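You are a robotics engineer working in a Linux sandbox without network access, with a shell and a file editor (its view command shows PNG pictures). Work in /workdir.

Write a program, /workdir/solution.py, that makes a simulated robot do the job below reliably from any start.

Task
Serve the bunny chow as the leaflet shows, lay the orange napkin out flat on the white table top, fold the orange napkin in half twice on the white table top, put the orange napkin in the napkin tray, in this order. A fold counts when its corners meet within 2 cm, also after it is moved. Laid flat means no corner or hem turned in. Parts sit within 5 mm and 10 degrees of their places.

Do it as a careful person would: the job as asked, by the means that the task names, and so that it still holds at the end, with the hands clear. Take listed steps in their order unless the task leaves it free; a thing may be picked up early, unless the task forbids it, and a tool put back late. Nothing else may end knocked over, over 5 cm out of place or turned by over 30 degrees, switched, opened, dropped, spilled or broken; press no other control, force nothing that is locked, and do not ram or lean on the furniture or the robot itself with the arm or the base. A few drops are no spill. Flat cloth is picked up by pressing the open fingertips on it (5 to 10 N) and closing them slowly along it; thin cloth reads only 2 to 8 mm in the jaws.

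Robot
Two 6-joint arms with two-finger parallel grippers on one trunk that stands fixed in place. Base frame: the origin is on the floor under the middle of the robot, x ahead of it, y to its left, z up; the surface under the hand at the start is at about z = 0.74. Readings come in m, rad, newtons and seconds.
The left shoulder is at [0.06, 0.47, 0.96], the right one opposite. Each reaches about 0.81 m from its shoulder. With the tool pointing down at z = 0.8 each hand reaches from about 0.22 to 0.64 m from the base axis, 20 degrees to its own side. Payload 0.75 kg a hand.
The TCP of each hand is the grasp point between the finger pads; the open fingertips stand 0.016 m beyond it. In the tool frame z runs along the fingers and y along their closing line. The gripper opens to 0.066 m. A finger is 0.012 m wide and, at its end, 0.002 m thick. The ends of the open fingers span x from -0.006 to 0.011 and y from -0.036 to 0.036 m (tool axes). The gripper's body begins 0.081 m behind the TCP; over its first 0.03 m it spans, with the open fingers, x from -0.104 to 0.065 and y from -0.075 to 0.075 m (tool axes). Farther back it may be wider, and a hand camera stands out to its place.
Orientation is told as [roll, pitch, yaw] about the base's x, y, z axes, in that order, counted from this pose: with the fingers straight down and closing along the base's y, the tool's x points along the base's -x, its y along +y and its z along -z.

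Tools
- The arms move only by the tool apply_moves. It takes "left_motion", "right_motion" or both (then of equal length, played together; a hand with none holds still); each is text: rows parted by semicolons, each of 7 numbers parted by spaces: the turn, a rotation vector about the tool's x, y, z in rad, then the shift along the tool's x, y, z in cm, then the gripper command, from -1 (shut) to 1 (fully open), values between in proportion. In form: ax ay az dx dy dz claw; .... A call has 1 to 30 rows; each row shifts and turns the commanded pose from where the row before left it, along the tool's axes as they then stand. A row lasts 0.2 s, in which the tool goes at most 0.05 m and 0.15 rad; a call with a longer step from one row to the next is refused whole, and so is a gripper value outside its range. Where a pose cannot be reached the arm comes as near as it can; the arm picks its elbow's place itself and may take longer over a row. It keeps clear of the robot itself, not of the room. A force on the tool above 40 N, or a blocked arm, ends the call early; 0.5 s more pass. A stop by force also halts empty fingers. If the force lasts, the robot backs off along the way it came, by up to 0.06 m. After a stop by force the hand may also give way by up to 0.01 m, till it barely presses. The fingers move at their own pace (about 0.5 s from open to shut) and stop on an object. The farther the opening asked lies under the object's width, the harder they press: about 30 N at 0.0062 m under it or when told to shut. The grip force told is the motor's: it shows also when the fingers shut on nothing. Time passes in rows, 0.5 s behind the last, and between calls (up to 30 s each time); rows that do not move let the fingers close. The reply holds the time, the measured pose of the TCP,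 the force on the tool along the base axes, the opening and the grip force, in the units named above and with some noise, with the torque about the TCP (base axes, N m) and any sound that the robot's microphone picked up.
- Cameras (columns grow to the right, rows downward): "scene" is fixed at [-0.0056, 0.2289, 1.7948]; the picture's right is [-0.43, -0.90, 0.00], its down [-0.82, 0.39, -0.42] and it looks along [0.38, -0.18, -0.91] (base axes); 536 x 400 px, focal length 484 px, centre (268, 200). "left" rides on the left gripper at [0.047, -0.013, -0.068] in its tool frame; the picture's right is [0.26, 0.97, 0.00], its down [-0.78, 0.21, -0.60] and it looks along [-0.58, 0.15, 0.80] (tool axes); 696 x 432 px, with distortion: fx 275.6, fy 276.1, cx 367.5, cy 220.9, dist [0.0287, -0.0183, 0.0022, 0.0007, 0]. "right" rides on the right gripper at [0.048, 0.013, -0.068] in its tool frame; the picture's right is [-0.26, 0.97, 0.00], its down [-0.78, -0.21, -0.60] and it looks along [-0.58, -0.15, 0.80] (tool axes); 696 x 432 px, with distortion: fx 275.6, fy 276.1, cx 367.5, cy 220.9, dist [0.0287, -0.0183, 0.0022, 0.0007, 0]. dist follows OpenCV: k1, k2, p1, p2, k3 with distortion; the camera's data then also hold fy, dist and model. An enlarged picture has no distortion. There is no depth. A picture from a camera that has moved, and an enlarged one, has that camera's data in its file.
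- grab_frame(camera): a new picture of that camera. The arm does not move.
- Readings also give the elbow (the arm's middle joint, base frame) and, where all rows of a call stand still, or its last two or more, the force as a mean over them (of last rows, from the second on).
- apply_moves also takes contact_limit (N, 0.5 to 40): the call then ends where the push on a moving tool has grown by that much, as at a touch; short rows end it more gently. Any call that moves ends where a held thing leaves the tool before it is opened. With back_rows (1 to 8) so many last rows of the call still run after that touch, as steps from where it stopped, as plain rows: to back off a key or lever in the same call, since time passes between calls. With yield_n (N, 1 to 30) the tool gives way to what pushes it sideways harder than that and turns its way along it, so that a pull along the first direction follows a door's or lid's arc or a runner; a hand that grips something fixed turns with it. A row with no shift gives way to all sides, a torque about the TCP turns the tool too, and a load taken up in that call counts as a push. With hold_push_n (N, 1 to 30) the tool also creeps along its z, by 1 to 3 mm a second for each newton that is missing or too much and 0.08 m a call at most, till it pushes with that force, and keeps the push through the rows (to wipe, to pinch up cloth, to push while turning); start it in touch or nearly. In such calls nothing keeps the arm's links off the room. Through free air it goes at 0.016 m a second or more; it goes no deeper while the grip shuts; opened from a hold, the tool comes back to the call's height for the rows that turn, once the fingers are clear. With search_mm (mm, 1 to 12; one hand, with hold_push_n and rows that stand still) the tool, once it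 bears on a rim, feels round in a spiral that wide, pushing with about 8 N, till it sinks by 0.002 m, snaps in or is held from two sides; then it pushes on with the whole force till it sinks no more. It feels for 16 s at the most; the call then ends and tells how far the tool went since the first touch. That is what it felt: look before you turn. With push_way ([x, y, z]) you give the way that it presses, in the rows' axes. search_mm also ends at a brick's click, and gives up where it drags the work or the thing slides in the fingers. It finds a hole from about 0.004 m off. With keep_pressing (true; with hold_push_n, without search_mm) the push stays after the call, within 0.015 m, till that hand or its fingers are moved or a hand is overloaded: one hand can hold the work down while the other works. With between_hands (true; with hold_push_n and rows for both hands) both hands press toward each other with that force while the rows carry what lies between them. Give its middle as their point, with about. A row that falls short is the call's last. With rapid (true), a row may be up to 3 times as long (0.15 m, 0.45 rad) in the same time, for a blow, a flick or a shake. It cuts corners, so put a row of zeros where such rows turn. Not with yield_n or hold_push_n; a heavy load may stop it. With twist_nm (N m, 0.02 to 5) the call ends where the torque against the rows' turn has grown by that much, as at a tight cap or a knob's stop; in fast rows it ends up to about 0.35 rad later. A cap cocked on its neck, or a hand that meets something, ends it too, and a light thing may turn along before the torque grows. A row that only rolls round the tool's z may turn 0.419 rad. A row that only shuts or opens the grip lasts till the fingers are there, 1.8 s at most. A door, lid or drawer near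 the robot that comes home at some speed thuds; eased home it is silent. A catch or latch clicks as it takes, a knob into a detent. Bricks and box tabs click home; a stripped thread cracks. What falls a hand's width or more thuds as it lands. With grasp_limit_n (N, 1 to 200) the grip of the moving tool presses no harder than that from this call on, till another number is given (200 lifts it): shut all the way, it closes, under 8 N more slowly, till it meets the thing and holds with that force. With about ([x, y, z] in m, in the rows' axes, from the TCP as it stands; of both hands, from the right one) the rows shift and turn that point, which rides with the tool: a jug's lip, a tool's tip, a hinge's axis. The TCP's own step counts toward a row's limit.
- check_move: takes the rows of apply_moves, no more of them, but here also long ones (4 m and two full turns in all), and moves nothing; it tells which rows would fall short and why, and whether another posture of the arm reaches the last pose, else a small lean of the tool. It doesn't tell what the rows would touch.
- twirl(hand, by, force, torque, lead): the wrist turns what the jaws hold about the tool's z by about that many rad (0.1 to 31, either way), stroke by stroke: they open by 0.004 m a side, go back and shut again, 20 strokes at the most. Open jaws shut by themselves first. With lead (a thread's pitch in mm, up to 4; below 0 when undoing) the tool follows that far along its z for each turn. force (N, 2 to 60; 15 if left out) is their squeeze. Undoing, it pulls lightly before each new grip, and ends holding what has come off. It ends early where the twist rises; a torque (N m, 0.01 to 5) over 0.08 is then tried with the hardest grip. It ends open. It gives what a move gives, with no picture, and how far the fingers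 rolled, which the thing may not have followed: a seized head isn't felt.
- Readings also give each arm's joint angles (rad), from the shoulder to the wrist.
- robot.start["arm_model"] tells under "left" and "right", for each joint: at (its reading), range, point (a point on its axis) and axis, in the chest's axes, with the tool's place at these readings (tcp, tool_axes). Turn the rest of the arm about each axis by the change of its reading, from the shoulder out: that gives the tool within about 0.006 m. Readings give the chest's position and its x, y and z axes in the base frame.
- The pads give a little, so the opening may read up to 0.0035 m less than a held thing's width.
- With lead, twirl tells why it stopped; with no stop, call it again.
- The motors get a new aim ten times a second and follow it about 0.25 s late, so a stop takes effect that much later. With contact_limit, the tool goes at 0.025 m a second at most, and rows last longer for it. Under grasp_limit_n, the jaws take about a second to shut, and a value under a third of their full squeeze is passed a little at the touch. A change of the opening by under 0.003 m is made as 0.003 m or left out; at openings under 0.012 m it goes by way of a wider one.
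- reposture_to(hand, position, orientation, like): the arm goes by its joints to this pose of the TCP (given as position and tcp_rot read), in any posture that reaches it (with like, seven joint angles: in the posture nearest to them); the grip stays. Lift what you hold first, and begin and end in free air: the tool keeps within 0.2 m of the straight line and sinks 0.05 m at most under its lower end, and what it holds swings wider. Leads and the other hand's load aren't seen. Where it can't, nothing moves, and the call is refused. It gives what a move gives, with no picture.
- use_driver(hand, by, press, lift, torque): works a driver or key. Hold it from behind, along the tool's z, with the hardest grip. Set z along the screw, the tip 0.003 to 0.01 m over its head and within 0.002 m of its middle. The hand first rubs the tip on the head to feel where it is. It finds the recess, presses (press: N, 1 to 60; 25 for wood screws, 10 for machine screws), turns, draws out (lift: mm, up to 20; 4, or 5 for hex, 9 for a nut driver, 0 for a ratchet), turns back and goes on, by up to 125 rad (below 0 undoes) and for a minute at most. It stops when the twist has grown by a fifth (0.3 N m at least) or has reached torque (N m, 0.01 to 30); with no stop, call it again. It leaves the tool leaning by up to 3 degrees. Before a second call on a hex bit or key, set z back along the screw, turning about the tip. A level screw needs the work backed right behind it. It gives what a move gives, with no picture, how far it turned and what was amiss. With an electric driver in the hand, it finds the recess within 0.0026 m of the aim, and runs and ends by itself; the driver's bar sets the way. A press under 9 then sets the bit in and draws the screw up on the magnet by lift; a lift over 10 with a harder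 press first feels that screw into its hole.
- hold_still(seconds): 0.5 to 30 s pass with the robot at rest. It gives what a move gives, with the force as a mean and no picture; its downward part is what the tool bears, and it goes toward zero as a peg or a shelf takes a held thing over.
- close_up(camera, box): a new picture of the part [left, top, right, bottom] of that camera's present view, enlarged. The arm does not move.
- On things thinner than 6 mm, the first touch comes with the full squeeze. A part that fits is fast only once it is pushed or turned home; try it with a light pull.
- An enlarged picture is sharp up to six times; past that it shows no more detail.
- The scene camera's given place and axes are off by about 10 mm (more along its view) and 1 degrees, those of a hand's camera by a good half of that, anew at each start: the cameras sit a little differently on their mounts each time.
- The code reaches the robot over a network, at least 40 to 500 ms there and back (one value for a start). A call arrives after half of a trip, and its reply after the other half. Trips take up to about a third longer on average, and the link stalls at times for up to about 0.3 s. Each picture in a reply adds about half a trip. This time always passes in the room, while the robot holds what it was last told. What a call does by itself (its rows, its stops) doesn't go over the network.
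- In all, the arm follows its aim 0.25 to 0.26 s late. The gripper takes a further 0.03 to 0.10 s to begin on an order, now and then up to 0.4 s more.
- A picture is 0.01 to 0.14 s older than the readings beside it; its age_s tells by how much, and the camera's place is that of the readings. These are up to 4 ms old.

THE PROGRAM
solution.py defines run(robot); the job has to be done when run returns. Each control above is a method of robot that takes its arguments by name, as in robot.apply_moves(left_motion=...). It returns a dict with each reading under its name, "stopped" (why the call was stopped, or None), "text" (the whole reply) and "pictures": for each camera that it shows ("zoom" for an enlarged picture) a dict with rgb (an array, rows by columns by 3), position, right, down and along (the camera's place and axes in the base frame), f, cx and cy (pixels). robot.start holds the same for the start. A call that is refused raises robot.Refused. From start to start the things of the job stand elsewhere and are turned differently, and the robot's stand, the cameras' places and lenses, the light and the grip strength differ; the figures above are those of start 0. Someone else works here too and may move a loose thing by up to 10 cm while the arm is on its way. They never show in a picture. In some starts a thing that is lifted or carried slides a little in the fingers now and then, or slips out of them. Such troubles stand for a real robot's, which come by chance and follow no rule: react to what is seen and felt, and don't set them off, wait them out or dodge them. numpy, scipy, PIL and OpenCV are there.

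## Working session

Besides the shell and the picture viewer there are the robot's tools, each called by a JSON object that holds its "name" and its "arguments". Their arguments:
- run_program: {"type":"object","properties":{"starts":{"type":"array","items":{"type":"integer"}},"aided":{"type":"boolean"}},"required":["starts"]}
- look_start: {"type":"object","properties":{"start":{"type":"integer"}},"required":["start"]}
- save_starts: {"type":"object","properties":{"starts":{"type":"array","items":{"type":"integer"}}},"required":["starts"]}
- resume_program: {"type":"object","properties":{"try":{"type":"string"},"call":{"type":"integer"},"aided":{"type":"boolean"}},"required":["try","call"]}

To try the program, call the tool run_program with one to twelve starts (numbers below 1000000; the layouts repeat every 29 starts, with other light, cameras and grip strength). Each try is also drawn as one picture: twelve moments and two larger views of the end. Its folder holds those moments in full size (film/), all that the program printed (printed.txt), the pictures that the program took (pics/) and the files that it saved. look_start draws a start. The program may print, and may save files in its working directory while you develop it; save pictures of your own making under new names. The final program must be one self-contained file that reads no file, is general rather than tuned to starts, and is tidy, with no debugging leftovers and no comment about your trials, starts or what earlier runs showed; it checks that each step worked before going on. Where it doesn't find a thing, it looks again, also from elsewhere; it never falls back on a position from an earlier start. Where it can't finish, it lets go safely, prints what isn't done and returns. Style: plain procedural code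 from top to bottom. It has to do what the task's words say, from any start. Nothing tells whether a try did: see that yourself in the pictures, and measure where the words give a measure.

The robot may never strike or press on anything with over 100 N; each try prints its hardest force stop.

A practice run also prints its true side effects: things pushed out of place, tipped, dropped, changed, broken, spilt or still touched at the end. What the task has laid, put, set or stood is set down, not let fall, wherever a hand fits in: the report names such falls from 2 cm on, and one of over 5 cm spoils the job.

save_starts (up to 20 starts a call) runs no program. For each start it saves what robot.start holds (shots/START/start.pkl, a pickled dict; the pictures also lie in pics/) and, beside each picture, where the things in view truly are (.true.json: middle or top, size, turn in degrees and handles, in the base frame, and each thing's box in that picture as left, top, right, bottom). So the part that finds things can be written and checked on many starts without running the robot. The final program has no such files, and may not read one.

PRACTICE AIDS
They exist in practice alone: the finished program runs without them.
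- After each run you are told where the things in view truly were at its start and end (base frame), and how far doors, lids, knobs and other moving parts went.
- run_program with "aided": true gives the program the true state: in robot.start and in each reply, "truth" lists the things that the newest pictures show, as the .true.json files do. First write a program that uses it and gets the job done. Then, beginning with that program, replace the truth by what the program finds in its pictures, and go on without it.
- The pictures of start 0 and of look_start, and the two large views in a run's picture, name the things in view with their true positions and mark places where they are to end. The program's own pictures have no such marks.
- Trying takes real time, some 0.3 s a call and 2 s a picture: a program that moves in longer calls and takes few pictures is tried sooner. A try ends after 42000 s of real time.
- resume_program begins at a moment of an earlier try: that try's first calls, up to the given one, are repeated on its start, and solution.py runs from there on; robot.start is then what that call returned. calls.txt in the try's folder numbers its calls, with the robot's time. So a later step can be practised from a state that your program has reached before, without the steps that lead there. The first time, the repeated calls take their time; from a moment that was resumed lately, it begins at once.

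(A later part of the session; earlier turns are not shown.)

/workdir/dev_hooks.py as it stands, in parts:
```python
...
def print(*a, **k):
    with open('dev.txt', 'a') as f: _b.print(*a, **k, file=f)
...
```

{"name": "run_program", "arguments": {"starts": [89,90,91,92,93,94,95,96,110,115,99,100], "aided": true}}

```text
start 89: the program ran to its end; ended at 8267 s after 4501 calls; force stops 0; side effects: none; picture: runs/190_start89/film.png
truly, at the start (base frame, m): serving board middle [0.314, -0.221, 0.748], turned 91.0 degrees; curry-filled loaf middle [0.547, -0.224, 0.77], turned 0.0 degrees; bread plug middle [0.465, -0.168, 0.752], turned 75.0 degrees; sambal spoon middle [0.489, -0.012, 0.746], turned 53.0 degrees; carrot sambal dish middle [0.495, -0.325, 0.756], turned 16.0 degrees; chutney dish middle [0.372, -0.393, 0.756], turned 81.0 degrees; raita dish middle [0.533, -0.417, 0.756], turned -43.0 degrees; orange napkin middle [0.443, 0.174, 0.763], its own corners [[0.427, 0.206, 0.741], [0.385, 0.115, 0.762], [0.442, 0.046, 0.741], [0.521, 0.225, 0.744]], 27% lying open; white table top top [0.506, 0.04, 0.74], turned -90.0 degrees; tray top [0.346, 0.463, 0.745], turned -79.0 degrees; leaflet middle [0.714, -0.152, 0.873], turned -89.0 degrees
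truly, at the end (base frame, m): serving board middle [0.319, -0.22, 0.748], turned 90.0 degrees; curry-filled loaf middle [0.319, -0.283, 0.779], turned 90.0 degrees; bread plug middle [0.32, -0.283, 0.812], turned 89.0 degrees; sambal spoon middle [0.374, -0.181, 0.755], turned 90.0 degrees; carrot sambal dish middle [0.269, -0.208, 0.765], turned -165.0 degrees; chutney dish middle [0.269, -0.144, 0.765], turned 171.0 degrees; raita dish middle [0.323, -0.176, 0.765], turned -148.0 degrees; orange napkin middle [0.446, 0.034, 0.743], its own corners [[0.306, -0.106, 0.741], [0.577, -0.104, 0.742], [0.576, 0.176, 0.749], [0.346, 0.143, 0.742]], 89% lying open; white table top top [0.506, 0.04, 0.74], turned -90.0 degrees; napkin tray middle [0.346, 0.463, 0.754], turned -79.0 degrees

start 90: the program ran to its end; ended at 1031 s after 605 calls; force stops 0; side effects: none; picture: runs/190_start90/film.png
truly, at the start (base frame, m): serving board middle [0.263, -0.196, 0.748], turned -91.0 degrees; curry-filled loaf middle [0.436, -0.282, 0.77], turned 85.0 degrees; bread plug middle [0.407, 0.0, 0.752], turned 158.0 degrees; sambal spoon middle [0.424, -0.1, 0.746], turned -175.0 degrees; carrot sambal dish middle [0.399, -0.385, 0.756], turned -76.0 degrees; chutney dish middle [0.389, -0.163, 0.756], turned 176.0 degrees; raita dish middle [0.343, -0.473, 0.756], turned 29.0 degrees; orange napkin middle [0.373, 0.183, 0.758], its own corners [[0.348, 0.197, 0.741], [0.331, 0.107, 0.746], [0.41, 0.06, 0.743], [0.429, 0.27, 0.741]], 30% lying open; white table top top [0.456, 0.04, 0.74], turned -90.0 degrees; tray top [0.365, 0.44, 0.745], turned -117.0 degrees; leaflet middle [0.654, -0.123, 0.873], turned -88.0 degrees; napkin tray middle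 [0.365, 0.44, 0.754], turned -117.0 degrees
truly, at the end (base frame, m): serving board middle [0.294, -0.196, 0.748], turned -90.0 degrees; curry-filled loaf middle [0.293, -0.133, 0.779], turned 90.0 degrees; bread plug middle [0.294, -0.135, 0.812], turned 90.0 degrees; sambal spoon middle [0.238, -0.233, 0.755], turned -89.0 degrees; carrot sambal dish middle [0.343, -0.208, 0.765], turned -167.0 degrees; chutney dish middle [0.343, -0.272, 0.765], turned 83.0 degrees; raita dish middle [0.289, -0.239, 0.765], turned 118.0 degrees; orange napkin middle [0.36, 0.434, 0.747], its own corners [[0.268, 0.399, 0.748], [0.266, 0.399, 0.746], [0.268, 0.403, 0.746], [0.267, 0.403, 0.75]], 27% lying open; white table top top [0.456, 0.04, 0.74], turned -90.0 degrees; tray top [0.365, 0.44, 0.745], turned -117.0 degrees; napkin tray middle [0.365, 0.44, 0.754], turned -117.0 degrees

start 91: the program ran to its end; ended at 3032 s after 1796 calls; force stops 10, the hardest at 48 N; side effects: none; picture: runs/190_start91/film.png
truly, at the start (base frame, m): serving board middle [0.306, -0.225, 0.748], turned -90.0 degrees; curry-filled loaf middle [0.489, -0.283, 0.77], turned -157.0 degrees; bread plug middle [0.54, -0.162, 0.752], turned 11.0 degrees; sambal spoon middle [0.498, -0.047, 0.746], turned 32.0 degrees; carrot sambal dish middle [0.386, -0.446, 0.756], turned -2.0 degrees; chutney dish middle [0.38, -0.025, 0.756], turned 93.0 degrees; raita dish middle [0.306, -0.435, 0.756], turned -119.0 degrees; orange napkin middle [0.464, 0.106, 0.757], its own corners [[0.443, 0.14, 0.74], [0.389, 0.057, 0.761], [0.429, -0.034, 0.742], [0.568, 0.156, 0.741]], 36% lying open; white table top top [0.506, -0.01, 0.74], turned -90.0 degrees; tray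 top [0.449, 0.347, 0.745], turned -73.0 degrees; leaflet middle [0.716, -0.152, 0.873], turned -88.0 degrees; napkin tray middle [0.449, 0.347, 0.754], turned -73.0 degrees
truly, at the end (base frame, m): serving board middle [0.309, -0.223, 0.748], turned -90.0 degrees; curry-filled loaf middle [0.311, -0.16, 0.779], turned 90.0 degrees; bread plug middle [0.313, -0.159, 0.812], turned -90.0 degrees; sambal spoon middle [0.253, -0.261, 0.755], turned -89.0 degrees; carrot sambal dish middle [0.358, -0.236, 0.765], turned -2.0 degrees; chutney dish middle [0.358, -0.3, 0.765], turned 3.0 degrees; raita dish middle [0.305, -0.268, 0.765], turned -88.0 degrees; orange napkin middle [0.444, 0.344, 0.749], its own corners [[0.397, 0.257, 0.746], [0.401, 0.26, 0.747], [0.398, 0.257, 0.757], [0.399, 0.259, 0.758]], 26% lying open; white table top top [0.506, -0.01, 0.74], turned -90.0 degrees; tray top [0.449, 0.347, 0.745], turned -73.0 degrees; napkin tray middle [0.449, 0.347, 0.754], turned -73.0 degrees

start 92: the program ran to its end; ended at 6059 s after 3106 calls; force stops 2, the hardest at 60 N; side effects: none; picture: runs/190_start92/film.png
truly, at the start (base frame, m): serving board middle [0.328, -0.271, 0.748], turned -88.0 degrees; curry-filled loaf middle [0.518, -0.321, 0.77], turned -5.0 degrees; bread plug middle [0.603, -0.318, 0.752], turned -85.0 degrees; sambal spoon middle [0.504, -0.141, 0.746], turned 44.0 degrees; carrot sambal dish middle [0.59, -0.513, 0.756], turned 118.0 degrees; chutney dish middle [0.546, -0.425, 0.756], turned -122.0 degrees; raita dish middle [0.296, -0.529, 0.756], turned -164.0 degrees; orange napkin middle [0.461, 0.053, 0.763], its own corners [[0.442, 0.082, 0.74], [0.4, 0.023, 0.754], [0.485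, -0.08, 0.741], [0.515, 0.132, 0.743]], 29% lying open; white table top top [0.556, -0.06, 0.74], turned -90.0 degrees; tray top [0.428, 0.373, 0.745], turned -123.0 degrees; leaflet middle [0.758, -0.249, 0.873], turned -88.0 degrees; napkin tray middle [0.428, 0.373, 0.754], turned -123.0 degrees
truly, at the end (base frame, m): serving board middle [0.329, -0.266, 0.748], turned -87.0 degrees; curry-filled loaf middle [0.327, -0.202, 0.779], turned -86.0 degrees; bread plug middle [0.328, -0.201, 0.812], turned 93.0 degrees; sambal spoon middle [0.275, -0.302, 0.758], turned -87.0 degrees; carrot sambal dish middle [0.378, -0.275, 0.765], turned 32.0 degrees; chutney dish middle [0.382, -0.34, 0.765], turned 151.0 degrees; raita dish middle [0.327, -0.311, 0.765], turned 139.0 degrees; orange napkin middle [0.435, 0.065, 0.744], its own corners [[0.295, 0.211, 0.741], [0.514, 0.137, 0.741], [0.568, -0.087, 0.741], [0.325, -0.031, 0.75]], 84% lying open; white table top top [0.556, -0.06, 0.74], turned -90.0 degrees; tray top [0.428, 0.373, 0.745], turned -123.0 degrees; napkin tray middle [0.428, 0.373, 0.754], turned -123.0 degrees

start 93: the program ran to its end; ended at 1664 s after 903 calls; force stops 0; side effects: none; picture: runs/190_start93/film.png
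truly, at the start (base frame, m): serving board middle [0.414, -0.07, 0.748], turned 92.0 degrees; curry-filled loaf middle [0.53, -0.282, 0.77], turned -60.0 degrees; bread plug middle [0.368, -0.308, 0.752], turned -123.0 degrees; sambal spoon middle [0.584, 0.024, 0.746], turned -19.0 degrees; carrot sambal dish middle [0.627, -0.193, 0.756], turned 152.0 degrees; chutney dish middle [0.568, -0.091, 0.756], turned -96.0 degrees; raita dish middle [0.609, -0.384, 0.756], turned -33.0 degrees; orange napkin middle [0.559, 0.23, 0.759], its own corners [[0.536, 0.256, 0.74], [0.564, 0.155, 0.746], [0.599, 0.095, 0.741], [0.62, 0.304, 0.741]], 29% lying open; white table top top [0.606, 0.09, 0.74], turned -90.0 degrees; tray top [0.493, 0.513, 0.745], turned -94.0 degrees; napkin tray middle [0.493, 0.513, 0.754], turned -94.0 degrees
truly, at the end (base frame, m): serving board middle [0.421, -0.066, 0.748], turned 91.0 degrees; curry-filled loaf middle [0.422, -0.131, 0.779], turned -89.0 degrees; bread plug middle [0.422, -0.129, 0.812], turned -89.0 degrees; sambal spoon middle [0.478, -0.023, 0.755], turned 89.0 degrees; carrot sambal dish middle [0.371, -0.055, 0.765], turned 32.0 degrees; chutney dish middle [0.37, 0.009, 0.765], turned -13.0 degrees; raita dish middle [0.424, -0.022, 0.765], turned -35.0 degrees; orange napkin middle [0.483, 0.509, 0.748], its own corners [[0.409, 0.442, 0.747], [0.412, 0.444, 0.749], [0.407, 0.447, 0.746], [0.409, 0.442, 0.746]], 26% lying open; white table top top [0.606, 0.09, 0.74], turned -90.0 degrees; tray top [0.493, 0.513, 0.745], turned -94.0 degrees; napkin tray middle [0.493, 0.513, 0.754], turned -94.0 degrees

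start 94: the program ran to its end; ended at 1516 s after 874 calls; force stops 0; side effects: none; picture: runs/190_start94/film.png
truly, at the start (base frame, m): serving board middle [0.313, -0.077, 0.748], turned -88.0 degrees; curry-filled loaf middle [0.487, -0.305, 0.77], turned 133.0 degrees; bread plug middle [0.468, -0.171, 0.752], turned 114.0 degrees; sambal spoon middle [0.52, 0.07, 0.746], turned -166.0 degrees; carrot sambal dish middle [0.25, -0.242, 0.756], turned 104.0 degrees; chutney dish middle [0.539, -0.024, 0.756], turned 35.0 degrees; raita dish middle [0.341, -0.259, 0.756], turned -174.0 degrees; orange napkin middle [0.385, 0.293, 0.76], its own corners [[0.371, 0.318, 0.741], [0.307, 0.247, 0.74], [0.361, 0.182, 0.741], [0.507, 0.354, 0.741]], 33% lying open; white table top top [0.506, 0.14, 0.74], turned -90.0 degrees; tray top [0.343, 0.558, 0.745], turned -71.0 degrees
truly, at the end (base frame, m): serving board middle [0.316, -0.073, 0.748], turned -87.0 degrees; curry-filled loaf middle [0.314, -0.01, 0.779], turned -87.0 degrees; bread plug middle [0.314, -0.011, 0.812], turned -87.0 degrees; sambal spoon middle [0.261, -0.117, 0.755], turned -87.0 degrees; carrot sambal dish middle [0.366, -0.083, 0.765], turned 16.0 degrees; chutney dish middle [0.37, -0.146, 0.765], turned 98.0 degrees; raita dish middle [0.315, -0.118, 0.765], turned -129.0 degrees; orange napkin middle [0.339, 0.553, 0.748], its own corners [[0.3, 0.461, 0.748], [0.301, 0.462, 0.747], [0.296, 0.468, 0.746], [0.301, 0.47, 0.749]], 26% lying open; white table top top [0.506, 0.14, 0.74], turned -90.0 degrees; tray top [0.343, 0.558, 0.745], turned -71.0 degrees; napkin tray middle [0.343, 0.558, 0.754], turned -71.0 degrees

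start 95: the program ran to its end; ended at 1080 s after 656 calls; force stops 0; side effects: none; picture: runs/190_start95/film.png
truly, at the start (base frame, m): serving board middle [0.293, -0.067, 0.748], turned -87.0 degrees; curry-filled loaf middle [0.48, -0.174, 0.77], turned 85.0 degrees; bread plug middle [0.311, -0.301, 0.752], turned -95.0 degrees; sambal spoon middle [0.503, -0.043, 0.746], turned 108.0 degrees; carrot sambal dish middle [0.516, -0.353, 0.756], turned -104.0 degrees; chutney dish middle [0.562, -0.154, 0.756], turned 70.0 degrees; raita dish middle [0.31, -0.38, 0.756], turned 47.0 degrees; orange napkin middle [0.455, 0.181, 0.76], its own corners [[0.439, 0.205, 0.74], [0.402, 0.144, 0.758], [0.46, 0.046, 0.741], [0.534, 0.232, 0.742]], 27% lying open; white table top top [0.506, 0.04, 0.74], turned -90.0 degrees; tray top [0.357, 0.433, 0.745], turned -79.0 degrees; napkin tray middle [0.357, 0.433, 0.754], turned -79.0 degrees
truly, at the end (base frame, m): serving board middle [0.301, -0.064, 0.748], turned -89.0 degrees; curry-filled loaf middle [0.299, -0.002, 0.779], turned -89.0 degrees; bread plug middle [0.299, -0.002, 0.812], turned 91.0 degrees; sambal spoon middle [0.244, -0.104, 0.755], turned -91.0 degrees; carrot sambal dish middle [0.35, -0.076, 0.765], turned -164.0 degrees; chutney dish middle [0.352, -0.139, 0.765], turned -18.0 degrees; raita dish middle [0.297, -0.108, 0.765], turned 62.0 degrees; orange napkin middle [0.355, 0.426, 0.747], its own corners [[0.301, 0.343, 0.747], [0.302, 0.343, 0.746], [0.3, 0.346, 0.746], [0.303, 0.343, 0.751]], 26% lying open; white table top top [0.506, 0.04, 0.74], turned -90.0 degrees; tray top [0.357, 0.433, 0.745], turned -79.0 degrees; napkin tray middle [0.357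, 0.433, 0.754], turned -79.0 degrees

start 96: the program ran to its end; ended at 5647 s after 3147 calls; force stops 3, the hardest at 46 N; side effects: none; picture: runs/190_start96/film.png
truly, at the start (base frame, m): serving board middle [0.245, -0.292, 0.748], turned -82.0 degrees; curry-filled loaf middle [0.466, -0.352, 0.77], turned 116.0 degrees; bread plug middle [0.443, -0.255, 0.752], turned 169.0 degrees; sambal spoon middle [0.468, -0.148, 0.746], turned 15.0 degrees; carrot sambal dish middle [0.403, -0.448, 0.756], turned 95.0 degrees; chutney dish middle [0.485, -0.489, 0.756], turned 12.0 degrees; raita dish middle [0.353, -0.537, 0.756], turned -30.0 degrees; orange napkin middle [0.353, 0.073, 0.758], its own corners [[0.319, 0.087, 0.741], [0.363, -0.029, 0.757], [0.4, -0.047, 0.741], [0.4, 0.174, 0.741]], 33% lying open; white table top top [0.456, -0.06, 0.74], turned -90.0 degrees; tray top [0.358, 0.328, 0.745], turned -99.0 degrees; leaflet middle [0.644, -0.21, 0.873], turned -90.0 degrees; napkin tray middle [0.358, 0.328, 0.754], turned -99.0 degrees
truly, at the end (base frame, m): serving board middle [0.277, -0.291, 0.748], turned -82.0 degrees; curry-filled loaf middle [0.269, -0.227, 0.779], turned 98.0 degrees; bread plug middle [0.27, -0.227, 0.812], turned 99.0 degrees; sambal spoon middle [0.227, -0.337, 0.755], turned -83.0 degrees; carrot sambal dish middle [0.328, -0.296, 0.765], turned 88.0 degrees; chutney dish middle [0.338, -0.36, 0.765], turned -69.0 degrees; raita dish middle [0.279, -0.336, 0.765], turned -126.0 degrees; orange napkin middle [0.364, 0.323, 0.75], its own corners [[0.262, 0.287, 0.746], [0.283, 0.273, 0.758], [0.299, 0.256, 0.747], [0.329, 0.265, 0.751]], 28% lying open; white table top top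 [0.456, -0.06, 0.74], turned -90.0 degrees; tray top [0.358, 0.328, 0.745], turned -99.0 degrees; napkin tray middle [0.358, 0.328, 0.754], turned -99.0 degrees

start 110: the program ran to its end; ended at 1208 s after 677 calls; force stops 0; side effects: none; picture: runs/190_start110/film.png
truly, at the start (base frame, m): serving board middle [0.319, -0.168, 0.748], turned -90.0 degrees; curry-filled loaf middle [0.472, -0.209, 0.77], turned 47.0 degrees; bread plug middle [0.565, -0.223, 0.752], turned -6.0 degrees; sambal spoon middle [0.52, -0.091, 0.746], turned -44.0 degrees; carrot sambal dish middle [0.483, -0.301, 0.756], turned -108.0 degrees; chutney dish middle [0.401, -0.406, 0.756], turned -93.0 degrees; raita dish middle [0.527, -0.397, 0.756], turned -157.0 degrees; orange napkin middle [0.445, 0.194, 0.76], its own corners [[0.427, 0.22, 0.741], [0.451, 0.106, 0.748], [0.458, 0.061, 0.741], [0.512, 0.27, 0.744]], 27% lying open; white table top top [0.506, 0.04, 0.74], turned -90.0 degrees; tray top [0.443, 0.449, 0.745], turned -110.0 degrees
truly, at the end (base frame, m): serving board middle [0.325, -0.163, 0.748], turned -89.0 degrees; curry-filled loaf middle [0.323, -0.1, 0.779], turned -90.0 degrees; bread plug middle [0.323, -0.1, 0.812], turned 90.0 degrees; sambal spoon middle [0.27, -0.204, 0.755], turned -89.0 degrees; carrot sambal dish middle [0.374, -0.175, 0.765], turned 160.0 degrees; chutney dish middle [0.375, -0.238, 0.765], turned 179.0 degrees; raita dish middle [0.321, -0.208, 0.765], turned 113.0 degrees; orange napkin middle [0.434, 0.443, 0.748], its own corners [[0.346, 0.396, 0.747], [0.346, 0.403, 0.746], [0.346, 0.405, 0.746], [0.345, 0.402, 0.75]], 27% lying open; white table top top [0.506, 0.04, 0.74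], turned -90.0 degrees; tray top [0.443, 0.449, 0.745], turned -110.0 degrees; napkin tray middle [0.443, 0.449, 0.754], turned -110.0 degrees

start 115: the program ran to its end; ended at 5078 s after 2593 calls; force stops 1, the hardest at 40 N; side effects: none; picture: runs/190_start115/film.png
truly, at the start (base frame, m): serving board middle [0.245, -0.225, 0.748], turned -81.0 degrees; curry-filled loaf middle [0.487, -0.409, 0.77], turned 21.0 degrees; bread plug middle [0.398, -0.298, 0.752], turned 39.0 degrees; sambal spoon middle [0.42, -0.154, 0.746], turned 109.0 degrees; carrot sambal dish middle [0.228, -0.439, 0.756], turned -165.0 degrees; chutney dish middle [0.511, -0.301, 0.756], turned 32.0 degrees; raita dish middle [0.501, -0.161, 0.756], turned -27.0 degrees; orange napkin middle [0.323, 0.099, 0.759], its own corners [[0.299, 0.117, 0.74], [0.271, 0.044, 0.749], [0.338, -0.029, 0.741], [0.404, 0.162, 0.741]], 30% lying open; white table top top [0.456, -0.01, 0.74], turned -90.0 degrees; tray top [0.395, 0.43, 0.745], turned -99.0 degrees; leaflet middle [0.663, -0.126, 0.873], turned -90.0 degrees
truly, at the end (base frame, m): serving board middle [0.287, -0.225, 0.748], turned -83.0 degrees; curry-filled loaf middle [0.278, -0.163, 0.779], turned 98.0 degrees; bread plug middle [0.278, -0.164, 0.816], turned 98.0 degrees; sambal spoon middle [0.237, -0.272, 0.755], turned -81.0 degrees; carrot sambal dish middle [0.337, -0.23, 0.765], turned 127.0 degrees; chutney dish middle [0.345, -0.293, 0.765], turned -52.0 degrees; raita dish middle [0.288, -0.269, 0.765], turned -126.0 degrees; orange napkin middle [0.398, 0.425, 0.749], its own corners [[0.319, 0.366, 0.748], [0.316, 0.37, 0.748], [0.311, 0.385, 0.768], [0.333, 0.375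, 0.762]], 28% lying open; white table top top [0.456, -0.01, 0.74], turned -90.0 degrees; tray top [0.394, 0.43, 0.745], turned -99.0 degrees; napkin tray middle [0.394, 0.43, 0.754], turned -99.0 degrees

start 99: the program ran to its end; ended at 8826 s after 4209 calls; force stops 1, the hardest at 50 N; side effects: none; picture: runs/190_start99/film.png
truly, at the start (base frame, m): serving board middle [0.354, -0.242, 0.748], turned -80.0 degrees; curry-filled loaf middle [0.327, -0.578, 0.77], turned -21.0 degrees; bread plug middle [0.589, -0.322, 0.752], turned -62.0 degrees; sambal spoon middle [0.563, -0.186, 0.746], turned -64.0 degrees; carrot sambal dish middle [0.591, -0.488, 0.756], turned -33.0 degrees; chutney dish middle [0.441, -0.539, 0.756], turned 61.0 degrees; raita dish middle [0.382, -0.466, 0.756], turned 83.0 degrees; orange napkin middle [0.511, 0.106, 0.76], its own corners [[0.489, 0.116, 0.74], [0.452, 0.057, 0.756], [0.509, -0.024, 0.741], [0.598, 0.18, 0.744]], 30% lying open; white table top top [0.556, -0.06, 0.74], turned -90.0 degrees; tray top [0.466, 0.298, 0.745], turned -106.0 degrees; napkin tray middle [0.466, 0.298, 0.754], turned -106.0 degrees; leaflet middle [0.754, -0.231, 0.873], turned -89.0 degrees
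truly, at the end (base frame, m): serving board middle [0.352, -0.241, 0.748], turned -80.0 degrees; curry-filled loaf middle [0.342, -0.179, 0.779], turned 100.0 degrees; bread plug middle [0.343, -0.181, 0.812], turned 100.0 degrees; sambal spoon middle [0.304, -0.292, 0.755], turned -79.0 degrees; carrot sambal dish middle [0.402, -0.244, 0.765], turned -110.0 degrees; chutney dish middle [0.414, -0.307, 0.765], turned -17.0 degrees; raita dish middle [0.355, -0.286, 0.765], turned -178.0 degrees; orange napkin middle [0.446, -0.034, 0.743], its own corners [[0.602, 0.089, 0.741], [0.33, 0.088, 0.741], [0.295, -0.115, 0.741], [0.554, -0.199, 0.741]], 82% lying open; white table top top [0.556, -0.06, 0.74], turned -90.0 degrees; tray top [0.465, 0.306, 0.745], turned -105.0 degrees; napkin tray middle [0.465, 0.306, 0.754], turned -105.0 degrees

start 100: the program ran to its end; ended at 2871 s after 1496 calls; force stops 0; side effects: none; picture: runs/190_start100/film.png
truly, at the start (base frame, m): serving board middle [0.319, -0.219, 0.748], turned -88.0 degrees; curry-filled loaf middle [0.512, -0.316, 0.77], turned -111.0 degrees; bread plug middle [0.318, -0.527, 0.752], turned -5.0 degrees; sambal spoon middle [0.523, -0.102, 0.746], turned -70.0 degrees; carrot sambal dish middle [0.562, -0.445, 0.756], turned 80.0 degrees; chutney dish middle [0.366, -0.397, 0.756], turned -163.0 degrees; raita dish middle [0.291, -0.387, 0.756], turned 123.0 degrees; orange napkin middle [0.392, 0.056, 0.756], its own corners [[0.351, 0.074, 0.74], [0.337, 0.007, 0.755], [0.47, -0.067, 0.741], [0.454, 0.163, 0.743]], 35% lying open; white table top top [0.506, -0.01, 0.74], turned -90.0 degrees; tray top [0.331, 0.303, 0.745], turned -92.0 degrees; leaflet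 middle [0.692, -0.094, 0.873], turned -95.0 degrees; napkin tray middle [0.331, 0.303, 0.754], turned -92.0 degrees
truly, at the end (base frame, m): serving board middle [0.32, -0.219, 0.748], turned -93.0 degrees; curry-filled loaf middle [0.322, -0.157, 0.779], turned 87.0 degrees; bread plug middle [0.324, -0.157, 0.812], turned 87.0 degrees; sambal spoon middle [0.261, -0.256, 0.755], turned -93.0 degrees; carrot sambal dish middle [0.369, -0.234, 0.765], turned 79.0 degrees; chutney dish middle [0.366, -0.297, 0.765], turned 106.0 degrees; raita dish middle [0.313, -0.263, 0.765], turned 62.0 degrees; orange napkin middle [0.332, 0.292, 0.748], its own corners [[0.264, 0.217, 0.759], [0.273, 0.219, 0.752], [0.267, 0.22, 0.747], [0.263, 0.228, 0.755]], 27% lying open; white table top top [0.506, -0.01, 0.74], turned -90.0 degrees; tray top [0.331, 0.303, 0.745], turned -92.0 degrees; napkin tray middle [0.331, 0.303, 0.754], turned -92.0 degrees
```

```bash
cd /workdir; cat t63.py; python3 t63.py 190 | cut -c1-400; for s in 89 90 91 92 93 94 95 96 110 115 99 100; do echo == $s; grep -E "^(CHECK|F2|TRAY|NAPKIN|END)" runs/190_start$s/dev.txt | cut -c1-130; done
```

```text
import glob,re,sys
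out=[]
for r in sorted(sum((glob.glob('runs/%s_start*'%k) for k in sys.argv[1:]),[])):
    try: L=open(r+'/dev.txt').read().split('\n')
    except: continue
    s='';done=False
    for l in L:
        if l.startswith('LAY'): s+=' %s'%l.split()[2][2:4]
        if l.startswith('   pair'): s+=' ['+l.split()[1]+']' if l.split()[1] in ('1','-1') else ' [?]'
        if 'checkpoint flat' in l: done=True;break
    if s: print(r[5:].replace('start',''),s[:150],'OK' if done else 'NO')
190_100  33 [1] 93 94 OK
190_110  26 [1] 86 92 94 OK
190_115  28 [1] 92 94 OK
190_89  26 [1] 86 93 94 OK
190_90  28 [1] 91 95 OK
190_91  34 [1] 37 [1] 91 93 96 OK
190_92  27 [1] 86 96 OK
190_93  27 [1] 36 [1] 89 94 OK
190_94  32 [1] 45 [1] 68 [1] 93 96 96 95 95 94 [-1] 87 96 96 96 95 OK
190_95  25 [1] 27 [1] 90 92 95 OK
190_96  31 [1] 86 94 OK
190_99  28 [1] 90 93 94 OK
== 89
NAPKIN spot [0.42 0.03] 0.18100000000000008 [ 0.6149 -0.154   0.028 ] [0.3465 0.4662 0.2031]
CHECK 2 true 3 top 12 excess [-2. -1.] unfilled 0.038 hump 5
CHECK 4 true 107 top 20 excess [27. 29.] unfilled 0.223 hump 12
F2 max 107 rel 41,70,15 -10,70,-1 -25,-13,6 c3 [474. -78.   1.] open 0.29 top 20
END ['loaf', 'plug', 'chutney', 'carrot', 'raita', 'spoon', 'board back in its place'] 8267.2
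== 90
NAPKIN spot [0.3672 0.03  ] 0.17800000000000007 [ 0.5522 -0.1225  0.044 ] [0.3634 0.4418 1.0934]
CHECK 2 true 5 top 12 excess [-1.  2.] unfilled 0.049 hump 4
CHECK 4 true 9 top 14 excess [-3.  1.] unfilled 0.035 hump 10
F2 max 9 rel 2,2,-2 2,1,-4 -6,-1,-4 c3 [460. -67.   5.] open 0.26 top 14
TRAY max 6 rel 3,3,-2 4,1,-4 0,1,-4 c3 [267. 403.  10.] open 0.27 top 15
END ['loaf', 'plug', 'chutney', 'carrot', 'raita', 'spoon', 'napkin laid flat', 'first fold', 'second fold', 'napkin in the tray',
== 91
NAPKIN spot [0.42 0.03] 0.1960000000000001 [ 0.6165 -0.1555  0.028 ] [0.4488 0.348  0.302 ]
CHECK 2 true 4 top 12 excess [-0.  3.] unfilled 0.043 hump 5
CHECK 4 true 25 top 23 excess [1. 5.] unfilled 0.070 hump 17
F2 max 25 rel 5,1,1 3,2,-5 -19,-6,-5 c3 [459. -82.   6.] open 0.26 top 23
CHECK 2 true 21 top 16 excess [-1.  3.] unfilled 0.049 hump 8
CHECK 4 true 29 top 16 excess [3. 5.] unfilled 0.055 hump 11
F2 max 29 rel -2,4,-6 -22,14,-7 -3,0,9 c3 [468. -77.   7.] open 0.25 top 16
CHECK 2 true 7 top 15 excess [-1.  2.] unfilled 0.047 hump 10
CHECK 4 true 15 top 16 excess [2. 4.] unfilled 0.046 hump 11
F2 max 15 rel -9,-3,-11 -4,2,-11 2,-2,-1 c3 [471. -69.  12.] open 0.27 top 16
TRAY max 12 rel 1,-3,-12 0,2,-11 2,-2,-1 c3 [399. 259.  18.] open 0.26 top 24
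END ['loaf', 'plug', 'chutney', 'carrot', 'raita', 'spoon', 'napkin laid flat', 'first fold', 'second fold', 'napkin in the tray',
== 92
NAPKIN spot [0.42 0.03] 0.22900000000000012 [ 0.6613 -0.2485  0.044 ] [0.4275 0.3768 1.0001]
CHECK 2 true 6 top 10 excess [-1.  2.] unfilled 0.032 hump 4
CHECK 4 true 24 top 19 excess [2. 7.] unfilled 0.054 hump 14
F2 max 24 rel 8,3,-6 3,-5,-7 -12,-10,-8 c3 [463. -81.   9.] open 0.27 top 19
END ['loaf', 'plug', 'chutney', 'carrot', 'raita', 'spoon', 'board back in its place'] 6059.3
== 93
NAPKIN spot [0.465 0.03 ] 0.28000000000000014 [ 0.7164 -0.136   0.028 ] [0.4962 0.5113 1.4934]
CHECK 2 true 8 top 13 excess [-5.  3.] unfilled 0.046 hump 7
CHECK 4 true 37 top 18 excess [ 7. 16.] unfilled 0.113 hump 10
F2 max 37 rel 0,1,-3 1,2,-3 -28,-20,-3 c3 [470. -75.   4.] open 0.28 top 18
CHECK 2 true 3 top 11 excess [-3.  2.] unfilled 0.036 hump 6
CHECK 4 true 13 top 15 excess [-0.  0.] unfilled 0.038 hump 10
F2 max 13 rel 2,0,1 1,3,2 -10,-3,1 c3 [470. -74.   1.] open 0.26 top 15
TRAY max 7 rel 0,0,1 -2,3,3 -5,-2,0 c3 [409. 442.   6.] open 0.26 top 17
END ['loaf', 'plug', 'chutney', 'carrot', 'raita', 'spoon', 'napkin laid flat', 'first fold', 'second fold', 'napkin in the tray',
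== 94
NAPKIN spot [0.42 0.03] 0.17500000000000007 [ 0.6106 -0.0145 -0.004 ] [0.3339 0.5622 0.3401]
CHECK 2 true 7 top 11 excess [-1.  4.] unfilled 0.036 hump 6
CHECK 4 true 19 top 18 excess [1. 3.] unfilled 0.049 hump 10
F2 max 19 rel 8,-1,-2 4,0,-2 -10,-6,-2 c3 [470. -79.   3.] open 0.26 top 18
TRAY max 9 rel 8,-4,-1 7,-3,-2 0,-5,-3 c3 [301. 470.   9.] open 0.26 top 17
END ['loaf', 'plug', 'chutney', 'carrot', 'raita', 'spoon', 'napkin laid flat', 'first fold', 'second fold', 'napkin in the tray',
== 95
NAPKIN spot [0.42 0.03] 0.18100000000000008 [ 0.6083 -0.1585 -0.02  ] [0.359  0.4321 0.1883]
CHECK 2 true 7 top 15 excess [-3.  2.] unfilled 0.041 hump 8
CHECK 4 true 13 top 15 excess [-1.  1.] unfilled 0.032 hump 9
F2 max 13 rel -2,-2,-4 -3,0,-5 -11,-4,-5 c3 [473. -72.   6.] open 0.27 top 15
TRAY max 7 rel 0,-2,-4 0,-1,-5 -4,-2,-5 c3 [303. 343.  11.] open 0.26 top 16
END ['loaf', 'plug', 'chutney', 'carrot', 'raita', 'spoon', 'napkin laid flat', 'first fold', 'second fold', 'napkin in the tray',
== 96
NAPKIN spot [0.42   0.0177] 0.18100000000000008 [ 0.7846  0.335  -0.012 ] [0.3595 0.3237 1.407 ]
CHECK 2 true 8 top 12 excess [-4.  4.] unfilled 0.046 hump 6
CHECK 4 true 109 top 27 excess [38. 49.] unfilled 0.274 hump 9
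F2 max 109 rel 81,72,0 80,69,0 9,10,0 c3 [455. -86.   1.] open 0.32 top 27
CHECK 2 true 19 top 12 excess [-0.  3.] unfilled 0.041 hump 7
CHECK 4 true 86 top 26 excess [33. 33.] unfilled 0.222 hump 7
F2 max 86 rel -31,-80,0 -9,-57,1 23,-25,5 c3 [470.  -4.   5.] open 0.3 top 26
CHECK 2 true 22 top 14 excess [3. 3.] unfilled 0.046 hump 5
CHECK 4 true 83 top 30 excess [ 6. 21.] unfilled 0.137 hump 18
F2 max 83 rel -30,-77,-10 4,-50,0 17,-26,-2 c3 [456. -39.  11.] open 0.27 top 30
TRAY max 71 rel -13,-70,-5 -2,-46,8 13,-28,-4 c3 [323. 260.  11.] open 0.28 top 34
TRAY max 71 rel -12,-69,-5 -1,-47,7 13,-28,-4 c3 [329. 265.  11.] open 0.28 top 33
END ['loaf', 'plug', 'chutney', 'carrot', 'raita', 'spoon', 'napkin laid flat', 'first fold', 'second fold', 'napkin in the tray',
== 110
NAPKIN spot [0.4083 0.03  ] 0.17500000000000007 [ 0.5933 -0.2155 -0.004 ] [0.4422 0.4441 1.2084]
CHECK 2 true 5 top 9 excess [-1. -0.] unfilled 0.033 hump 5
CHECK 4 true 17 top 15 excess [1. 5.] unfilled 0.047 hump 11
F2 max 17 rel 7,2,-1 -2,1,-3 -9,-2,-3 c3 [473. -59.   4.] open 0.26 top 15
TRAY max 9 rel 5,3,-3 -1,1,-4 -3,0,-4 c3 [345. 402.  10.] open 0.27 top 21
END ['loaf', 'plug', 'chutney', 'carrot', 'raita', 'spoon', 'napkin laid flat', 'first fold', 'second fold', 'napkin in the tray',
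== 115
NAPKIN spot [0.3787 0.03  ] 0.1990000000000001 [ 0.5637 -0.13   -0.004 ] [0.3969 0.4289 1.4082]
CHECK 2 true 4 top 9 excess [-1.  0.] unfilled 0.030 hump 5
CHECK 4 true 20 top 20 excess [1. 5.] unfilled 0.057 hump 15
F2 max 20 rel 2,1,-1 0,0,-1 -16,-8,0 c3 [458. -82.   2.] open 0.27 top 20
CHECK 2 true 11 top 13 excess [-1.  4.] unfilled 0.054 hump 7
CHECK 4 true 30 top 27 excess [4. 7.] unfilled 0.098 hump 18
F2 max 30 rel 14,2,-2 8,4,-2 -14,-10,-2 c3 [449. -82.   3.] open 0.26 top 27
CHECK 2 true 21 top 16 excess [-1.  3.] unfilled 0.052 hump 12
CHECK 4 true 32 top 25 excess [11. 13.] unfilled 0.092 hump 14
F2 max 32 rel 13,-13,-16 4,-17,-15 -6,-25,7 c3 [463. -54.  18.] open 0.27 top 25
TRAY max 27 rel 13,-14,-15 9,-17,-15 -3,-24,3 c3 [350. 361.  24.] open 0.27 top 27
TRAY max 29 rel 12,-12,-14 8,-16,-14 -5,-24,6 c3 [333. 375.  22.] open 0.28 top 28
END ['loaf', 'plug', 'chutney', 'carrot', 'raita', 'spoon', 'napkin laid flat', 'napkin laid flat', 'napkin laid flat', 'first fol
== 99
NAPKIN spot [ 0.42   -0.0116] 0.22900000000000012 [ 0.6562 -0.2305  0.012 ] [0.4633 0.3021 1.2947]
CHECK 2 true 9 top 7 excess [-1.  3.] unfilled 0.043 hump 3
CHECK 4 true 72 top 26 excess [23. 26.] unfilled 0.188 hump 15
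F2 max 72 rel 40,43,-7 -1,69,-8 -8,-3,-6 c3 [469. -84.   8.] open 0.3 top 26
END ['loaf', 'plug', 'chutney', 'carrot', 'raita', 'spoon', 'board back in its place'] 8825.7
== 100
NAPKIN spot [0.4022 0.0114] 0.17800000000000007 [ 0.5872 -0.0775 -0.084 ] [0.3236 0.3066 1.5402]
CHECK 2 true 5 top 7 excess [-1.  4.] unfilled 0.038 hump 3
CHECK 4 true 26 top 22 excess [2. 9.] unfilled 0.061 hump 11
F2 max 26 rel 17,6,-2 17,12,-4 -5,-1,-4 c3 [464. -81.   5.] open 0.27 top 22
CHECK 2 true 19 top 15 excess [-3.  4.] unfilled 0.063 hump 9
CHECK 2 true 9 top 13 excess [-1.  2.] unfilled 0.059 hump 9
CHECK 2 true 11 top 10 excess [-3.  4.] unfilled 0.040 hump 5
CHECK 4 true 17 top 16 excess [ 4. 10.] unfilled 0.075 hump 5
F2 max 17 rel 16,4,5 13,11,-1 5,3,-7 c3 [462. -82.   8.] open 0.26 top 16
TRAY max 14 rel 11,1,4 9,10,-3 8,4,-8 c3 [263. 228.  15.] open 0.27 top 21
END ['loaf', 'plug', 'chutney', 'carrot', 'raita', 'spoon', 'napkin laid flat', 'first fold', 'second fold', 'napkin in the tray',
```

```bash
cd /workdir && for s in 89 90 91 92 93 94 95 96 110 115 99 100; do echo $s $(stat -c %y runs/190_start$s/ck_served.pkl | cut -c12-19) $(stat -c %y runs/190_start$s/ck_flat.pkl | cut -c12-19) $(stat -c %y runs/190_start$s/dev.txt | cut -c12-19) $(stat -c %y runs/190_start$s/film.png | cut -c12-19) $(ls runs/190_start$s/pics | wc -l); done; free -m; uptime; cat runs/190_start*/printed.txt | head -30
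```

```text
89 12:35:04 12:40:37 16:37:57 00:00:00 2256
90 12:36:07 12:40:57 12:56:30 00:00:00 352
91 12:35:52 12:42:32 13:54:07 00:00:00 1098
92 12:36:21 12:40:47 15:40:39 00:00:00 1386
93 12:35:59 12:42:07 13:13:18 00:00:00 512
94 12:37:50 12:51:45 13:02:09 00:00:00 504
95 12:35:34 12:43:02 12:56:09 00:00:00 384
96 12:36:16 12:40:04 15:28:30 00:00:00 1658
110 12:36:10 12:41:54 13:00:59 00:00:00 406
115 12:36:29 12:40:56 15:24:10 00:00:00 1364
99 12:35:24 12:41:50 17:21:41 00:00:00 1976
100 12:35:53 12:41:05 13:55:22 00:00:00 808
               total        used        free      shared  buff/cache   available
Mem:            3984         317        3728          13         126        3667
Swap:              0           0           0
 19:54:52 up  9:45,  0 users,  load average: 0.08, 0.02, 0.01
```

```bash
cd /workdir && cat > t72.py <<'E'
import glob,re,sys
for r in sorted(sum((glob.glob('runs/%s_start*'%k) for k in sys.argv[1:]),[])):
    L=open(r+'/dev.txt').read().split('\n');s=''
    for l in L:
        if l.startswith('LAY'): s+=' %s'%l.split()[2][2:4]
        if l.startswith('   pair'): s+=' ['+l.split()[1]+('' if 'left' in l and 'right' in l else 's')+']'
        if 'checkpoint flat' in l: s+=' FLAT'
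        if l.startswith('CHECK'): s+=' C%s=%s\n       '%(l.split()[1],l.split()[3]) if l.split()[1]=='4' else ' C2=%s'%l.split()[3]
    print(r[5:].replace('start',''),s)
E
python3 t72.py 190
```

```text
190_100  33 [1] 93 94 FLAT C2=5 C4=26
        25 [1] 50 [1] 49 [1] 51 [1s] 42 [1] 90 93 FLAT C2=19 46 [1] 44 [1] 43 [1] 44 [1s] 41 [1] 60 [1s] 37 [1] 31 [1s] 35 [1] 33 [1] 27 [-1] 36 [1s] 62 [1] 88 93 FLAT C2=9 47 [1] 88 92 94 FLAT C2=11 C4=17
       
190_110  26 [1] 86 92 94 FLAT C2=5 C4=17
       
190_115  28 [1] 92 94 FLAT C2=4 C4=20
        24 [1] 51 [1] 52 [-1] 44 [1s] 35 [-1] 41 [1] 83 90 92 94 FLAT 88 91 84 84 [1] 78 86 93 94 FLAT C2=11 C4=30
        24 [1] 21 [-1] 20 [1] 21 [1s] 24 [-1] 33 [1] 42 [-1] 44 [1s] 42 [-1] 58 [-1] 51 [-1] 38 [1s] 41 [-1] 42 [-1] 43 [-1] 43 [1s] 40 [-1] 63 [1] 64 [1] 64 [1] 64 [-1] 65 [1s] 40 [1] 41 [1s] 51 [-1] 51 [1] 55 [-1] 80 86 84 85 [1s] 45 [1] 64 [-1] 77 90 92 92 92 FLAT 79 93 87 92 92 FLAT 82 90 92 92 92 92 FLAT C2=21 C4=32
       
190_89  26 [1] 86 93 94 FLAT C2=3 C4=107
        27 [1] 27 [1] 58 [1] 45 [1s] 39 [1] 37 [1] 50 [1] 48 [1s] 49 [-1] 80 89 88 84 [1] 90 87 87 87 87 87 [-1] 82 82 86 87 88 87 [1s] 35 [1] 87 89 92 87 86 [-1] 89 88 87 87 87 88 [1] 88 87 87 88 88 87 [-1] 86 88 87 87 88 88 [1] 88 87 87 88 87 87 [1] 89 87 88 88 88 88 [1] 89 89 90 90 89 88 [-1] 83 90 89 89 89 88 [1] 87 89 90 90 90 90 [1s] 33 [-1] 33 [1s] 33 [1] 41 [-1] 42 [-1] 61 [1s] 58 [1] 89 90 90 89 89 90 [-1] 88 88 88 89 89 91 [1] 90 90 90 90 89 88 [1] 92 91 90 91 90 90 [1] 90 91 90 90 90 90 [1] 90 91 90 90 89 92 [1] 85 88 88 90 87 87 [1] 81 86 88 89 89 89 [-1] 76 78 [1s] 30 [-1] 43 [1s] 48 [-1] 45 [-1] 59 [-1] 51 [1s] 56 [-1] 82 85 91 92 89 88 [1] 90 88 89 88 88 90 [-1] 90 89 90 90 90 89 [1]
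190_90  28 [1] 91 95 FLAT C2=5 C4=9
       
190_91  34 [1] 37 [1] 91 93 96 FLAT C2=4 C4=25
        24 [1] 45 [1] 34 [1] 43 [1s] 29 [1] 29 [1] 29 [1] 29 [1s] 29 [1] 29 [-1] 61 [1] 57 [1s] 57 [1] 86 91 94 94 94 94 [-1] 89 94 92 95 95 95 [1] 93 93 FLAT C2=21 C4=29
        24 [1] 24 [1] 28 [-1] 24 [1s] 28 [1] 79 79 90 93 FLAT C2=7 C4=15
       
190_92  27 [1] 86 96 FLAT C2=6 C4=24
        25 [-1] 57 [1] 58 [-1] 83 87 86 90 86 [1] 88 86 86 84 [-1] 87 86 85 91 85 87 [1s] 35 [1] 46 [1s] 28 [-1] 49 [-1] 47 [-1] 47 [1s] 47 [-1] 47 [1] 48 [-1] 49 [1s] 49 [1] 86 85 83 84 [-1] 88 85 83 83 [1] 85 86 86 84 84 [-1] 87 85 83 83 [1] 86 85 85 85 [1s] 39 [1] 80 86 84 85 [-1] 87 90 84 83 [1] 81 80 81 86 [-1] 83 87 83 84 86 [1] 89 84 85 84 [1s] 44 [-1] 44 [-1] 43 [1s] 39 [1s] 41 [-1] 53 [1] 79 83 88 79 [-1] 85 83 83 82 [1] 78 80 80 [-1] 79 83 81 [1s] 48 [1s] 46 [1s] 46 [-1] 45 [-1] 47 [-1] 50 [1s] 47 [-1] 47 [1] 58 [-1] 68 [1]
190_93  27 [1] 36 [1] 89 94 FLAT C2=8 C4=37
        25 [1] 25 [-1] 57 [-1] 60 [1] 88 95 FLAT C2=3 C4=13
       
190_94  32 [1] 45 [1] 68 [1] 93 96 96 95 95 94 [-1] 87 96 96 96 95 FLAT C2=7 C4=19
       
190_95  25 [1] 27 [1] 90 92 95 FLAT C2=7 C4=13
       
190_96  31 [1] 86 94 FLAT C2=8 C4=109
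        30 [1] 30 [1] 48 [-1] 88 94 93 92 91 94 [1] 94 95 94 94 94 93 [-1] 81 82 96 95 95 94 [1s] 50 [1] 57 [1s] 46 [-1] 52 [1] 39 [1] 51 [1s] 40 [1] 40 [-1] 38 [-1] 75 84 90 92 92 92 [1] 88 93 92 93 94 93 [1] 92 94 93 93 93 93 [1] 92 94 94 94 94 94 [-1] 91 93 94 94 94 94 [1] 91 93 93 92 94 94 [-1] 88 92 95 FLAT C2=19 C4=86
        28 [1] 33 [-1] 48 [1] 88 94 93 93 FLAT C2=22 C4=83
       
190_99  28 [1] 90 93 94 FLAT C2=9 C4=72
        27 [1] 54 [1] 50 [1] 45 [1s] 47 [1] 44 [1] 46 [1] 47 [1s] 36 [-1] 38 [1] 75 71 [-1] 72 [1s] 32 [1] 84 85 87 85 [-1] 87 89 87 92 88 88 [1] 89 86 86 86 87 86 [-1] 84 88 87 86 [1] 86 86 87 92 91 90 [-1] 85 91 94 91 91 91 [1] 82 89 88 91 89 88 [-1] 85 93 93 92 91 91 [1] 78 92 90 90 90 87 [1s] 86 92 94 93 93 93 [-1] 82 92 92 90 90 88 [1] 85 91 89 92 93 93 [-1] 78 81 87 92 94 92 [1] 66 [-1] 69 [1s] 33 [1] 74 [-1] 78 79 84 80 [1] 79 83 83 87 85 81 [-1] 78 85 86 86 [1] 79 82 85 86 [-1] 77 87 86 88 88 87 [1] 83 86 86 84 [-1] 82 87 89 88 88 92 [1] 87 88 87 87 89 89 [1s] 35 [-1] 35 [1s] 33 [-1] 68 [-1] 60 [-1] 53 [1s] 40 [1] 57 [-1] 81 92 88 88 91 89 [1] 83 89 91 91 90 91 [-1]
```

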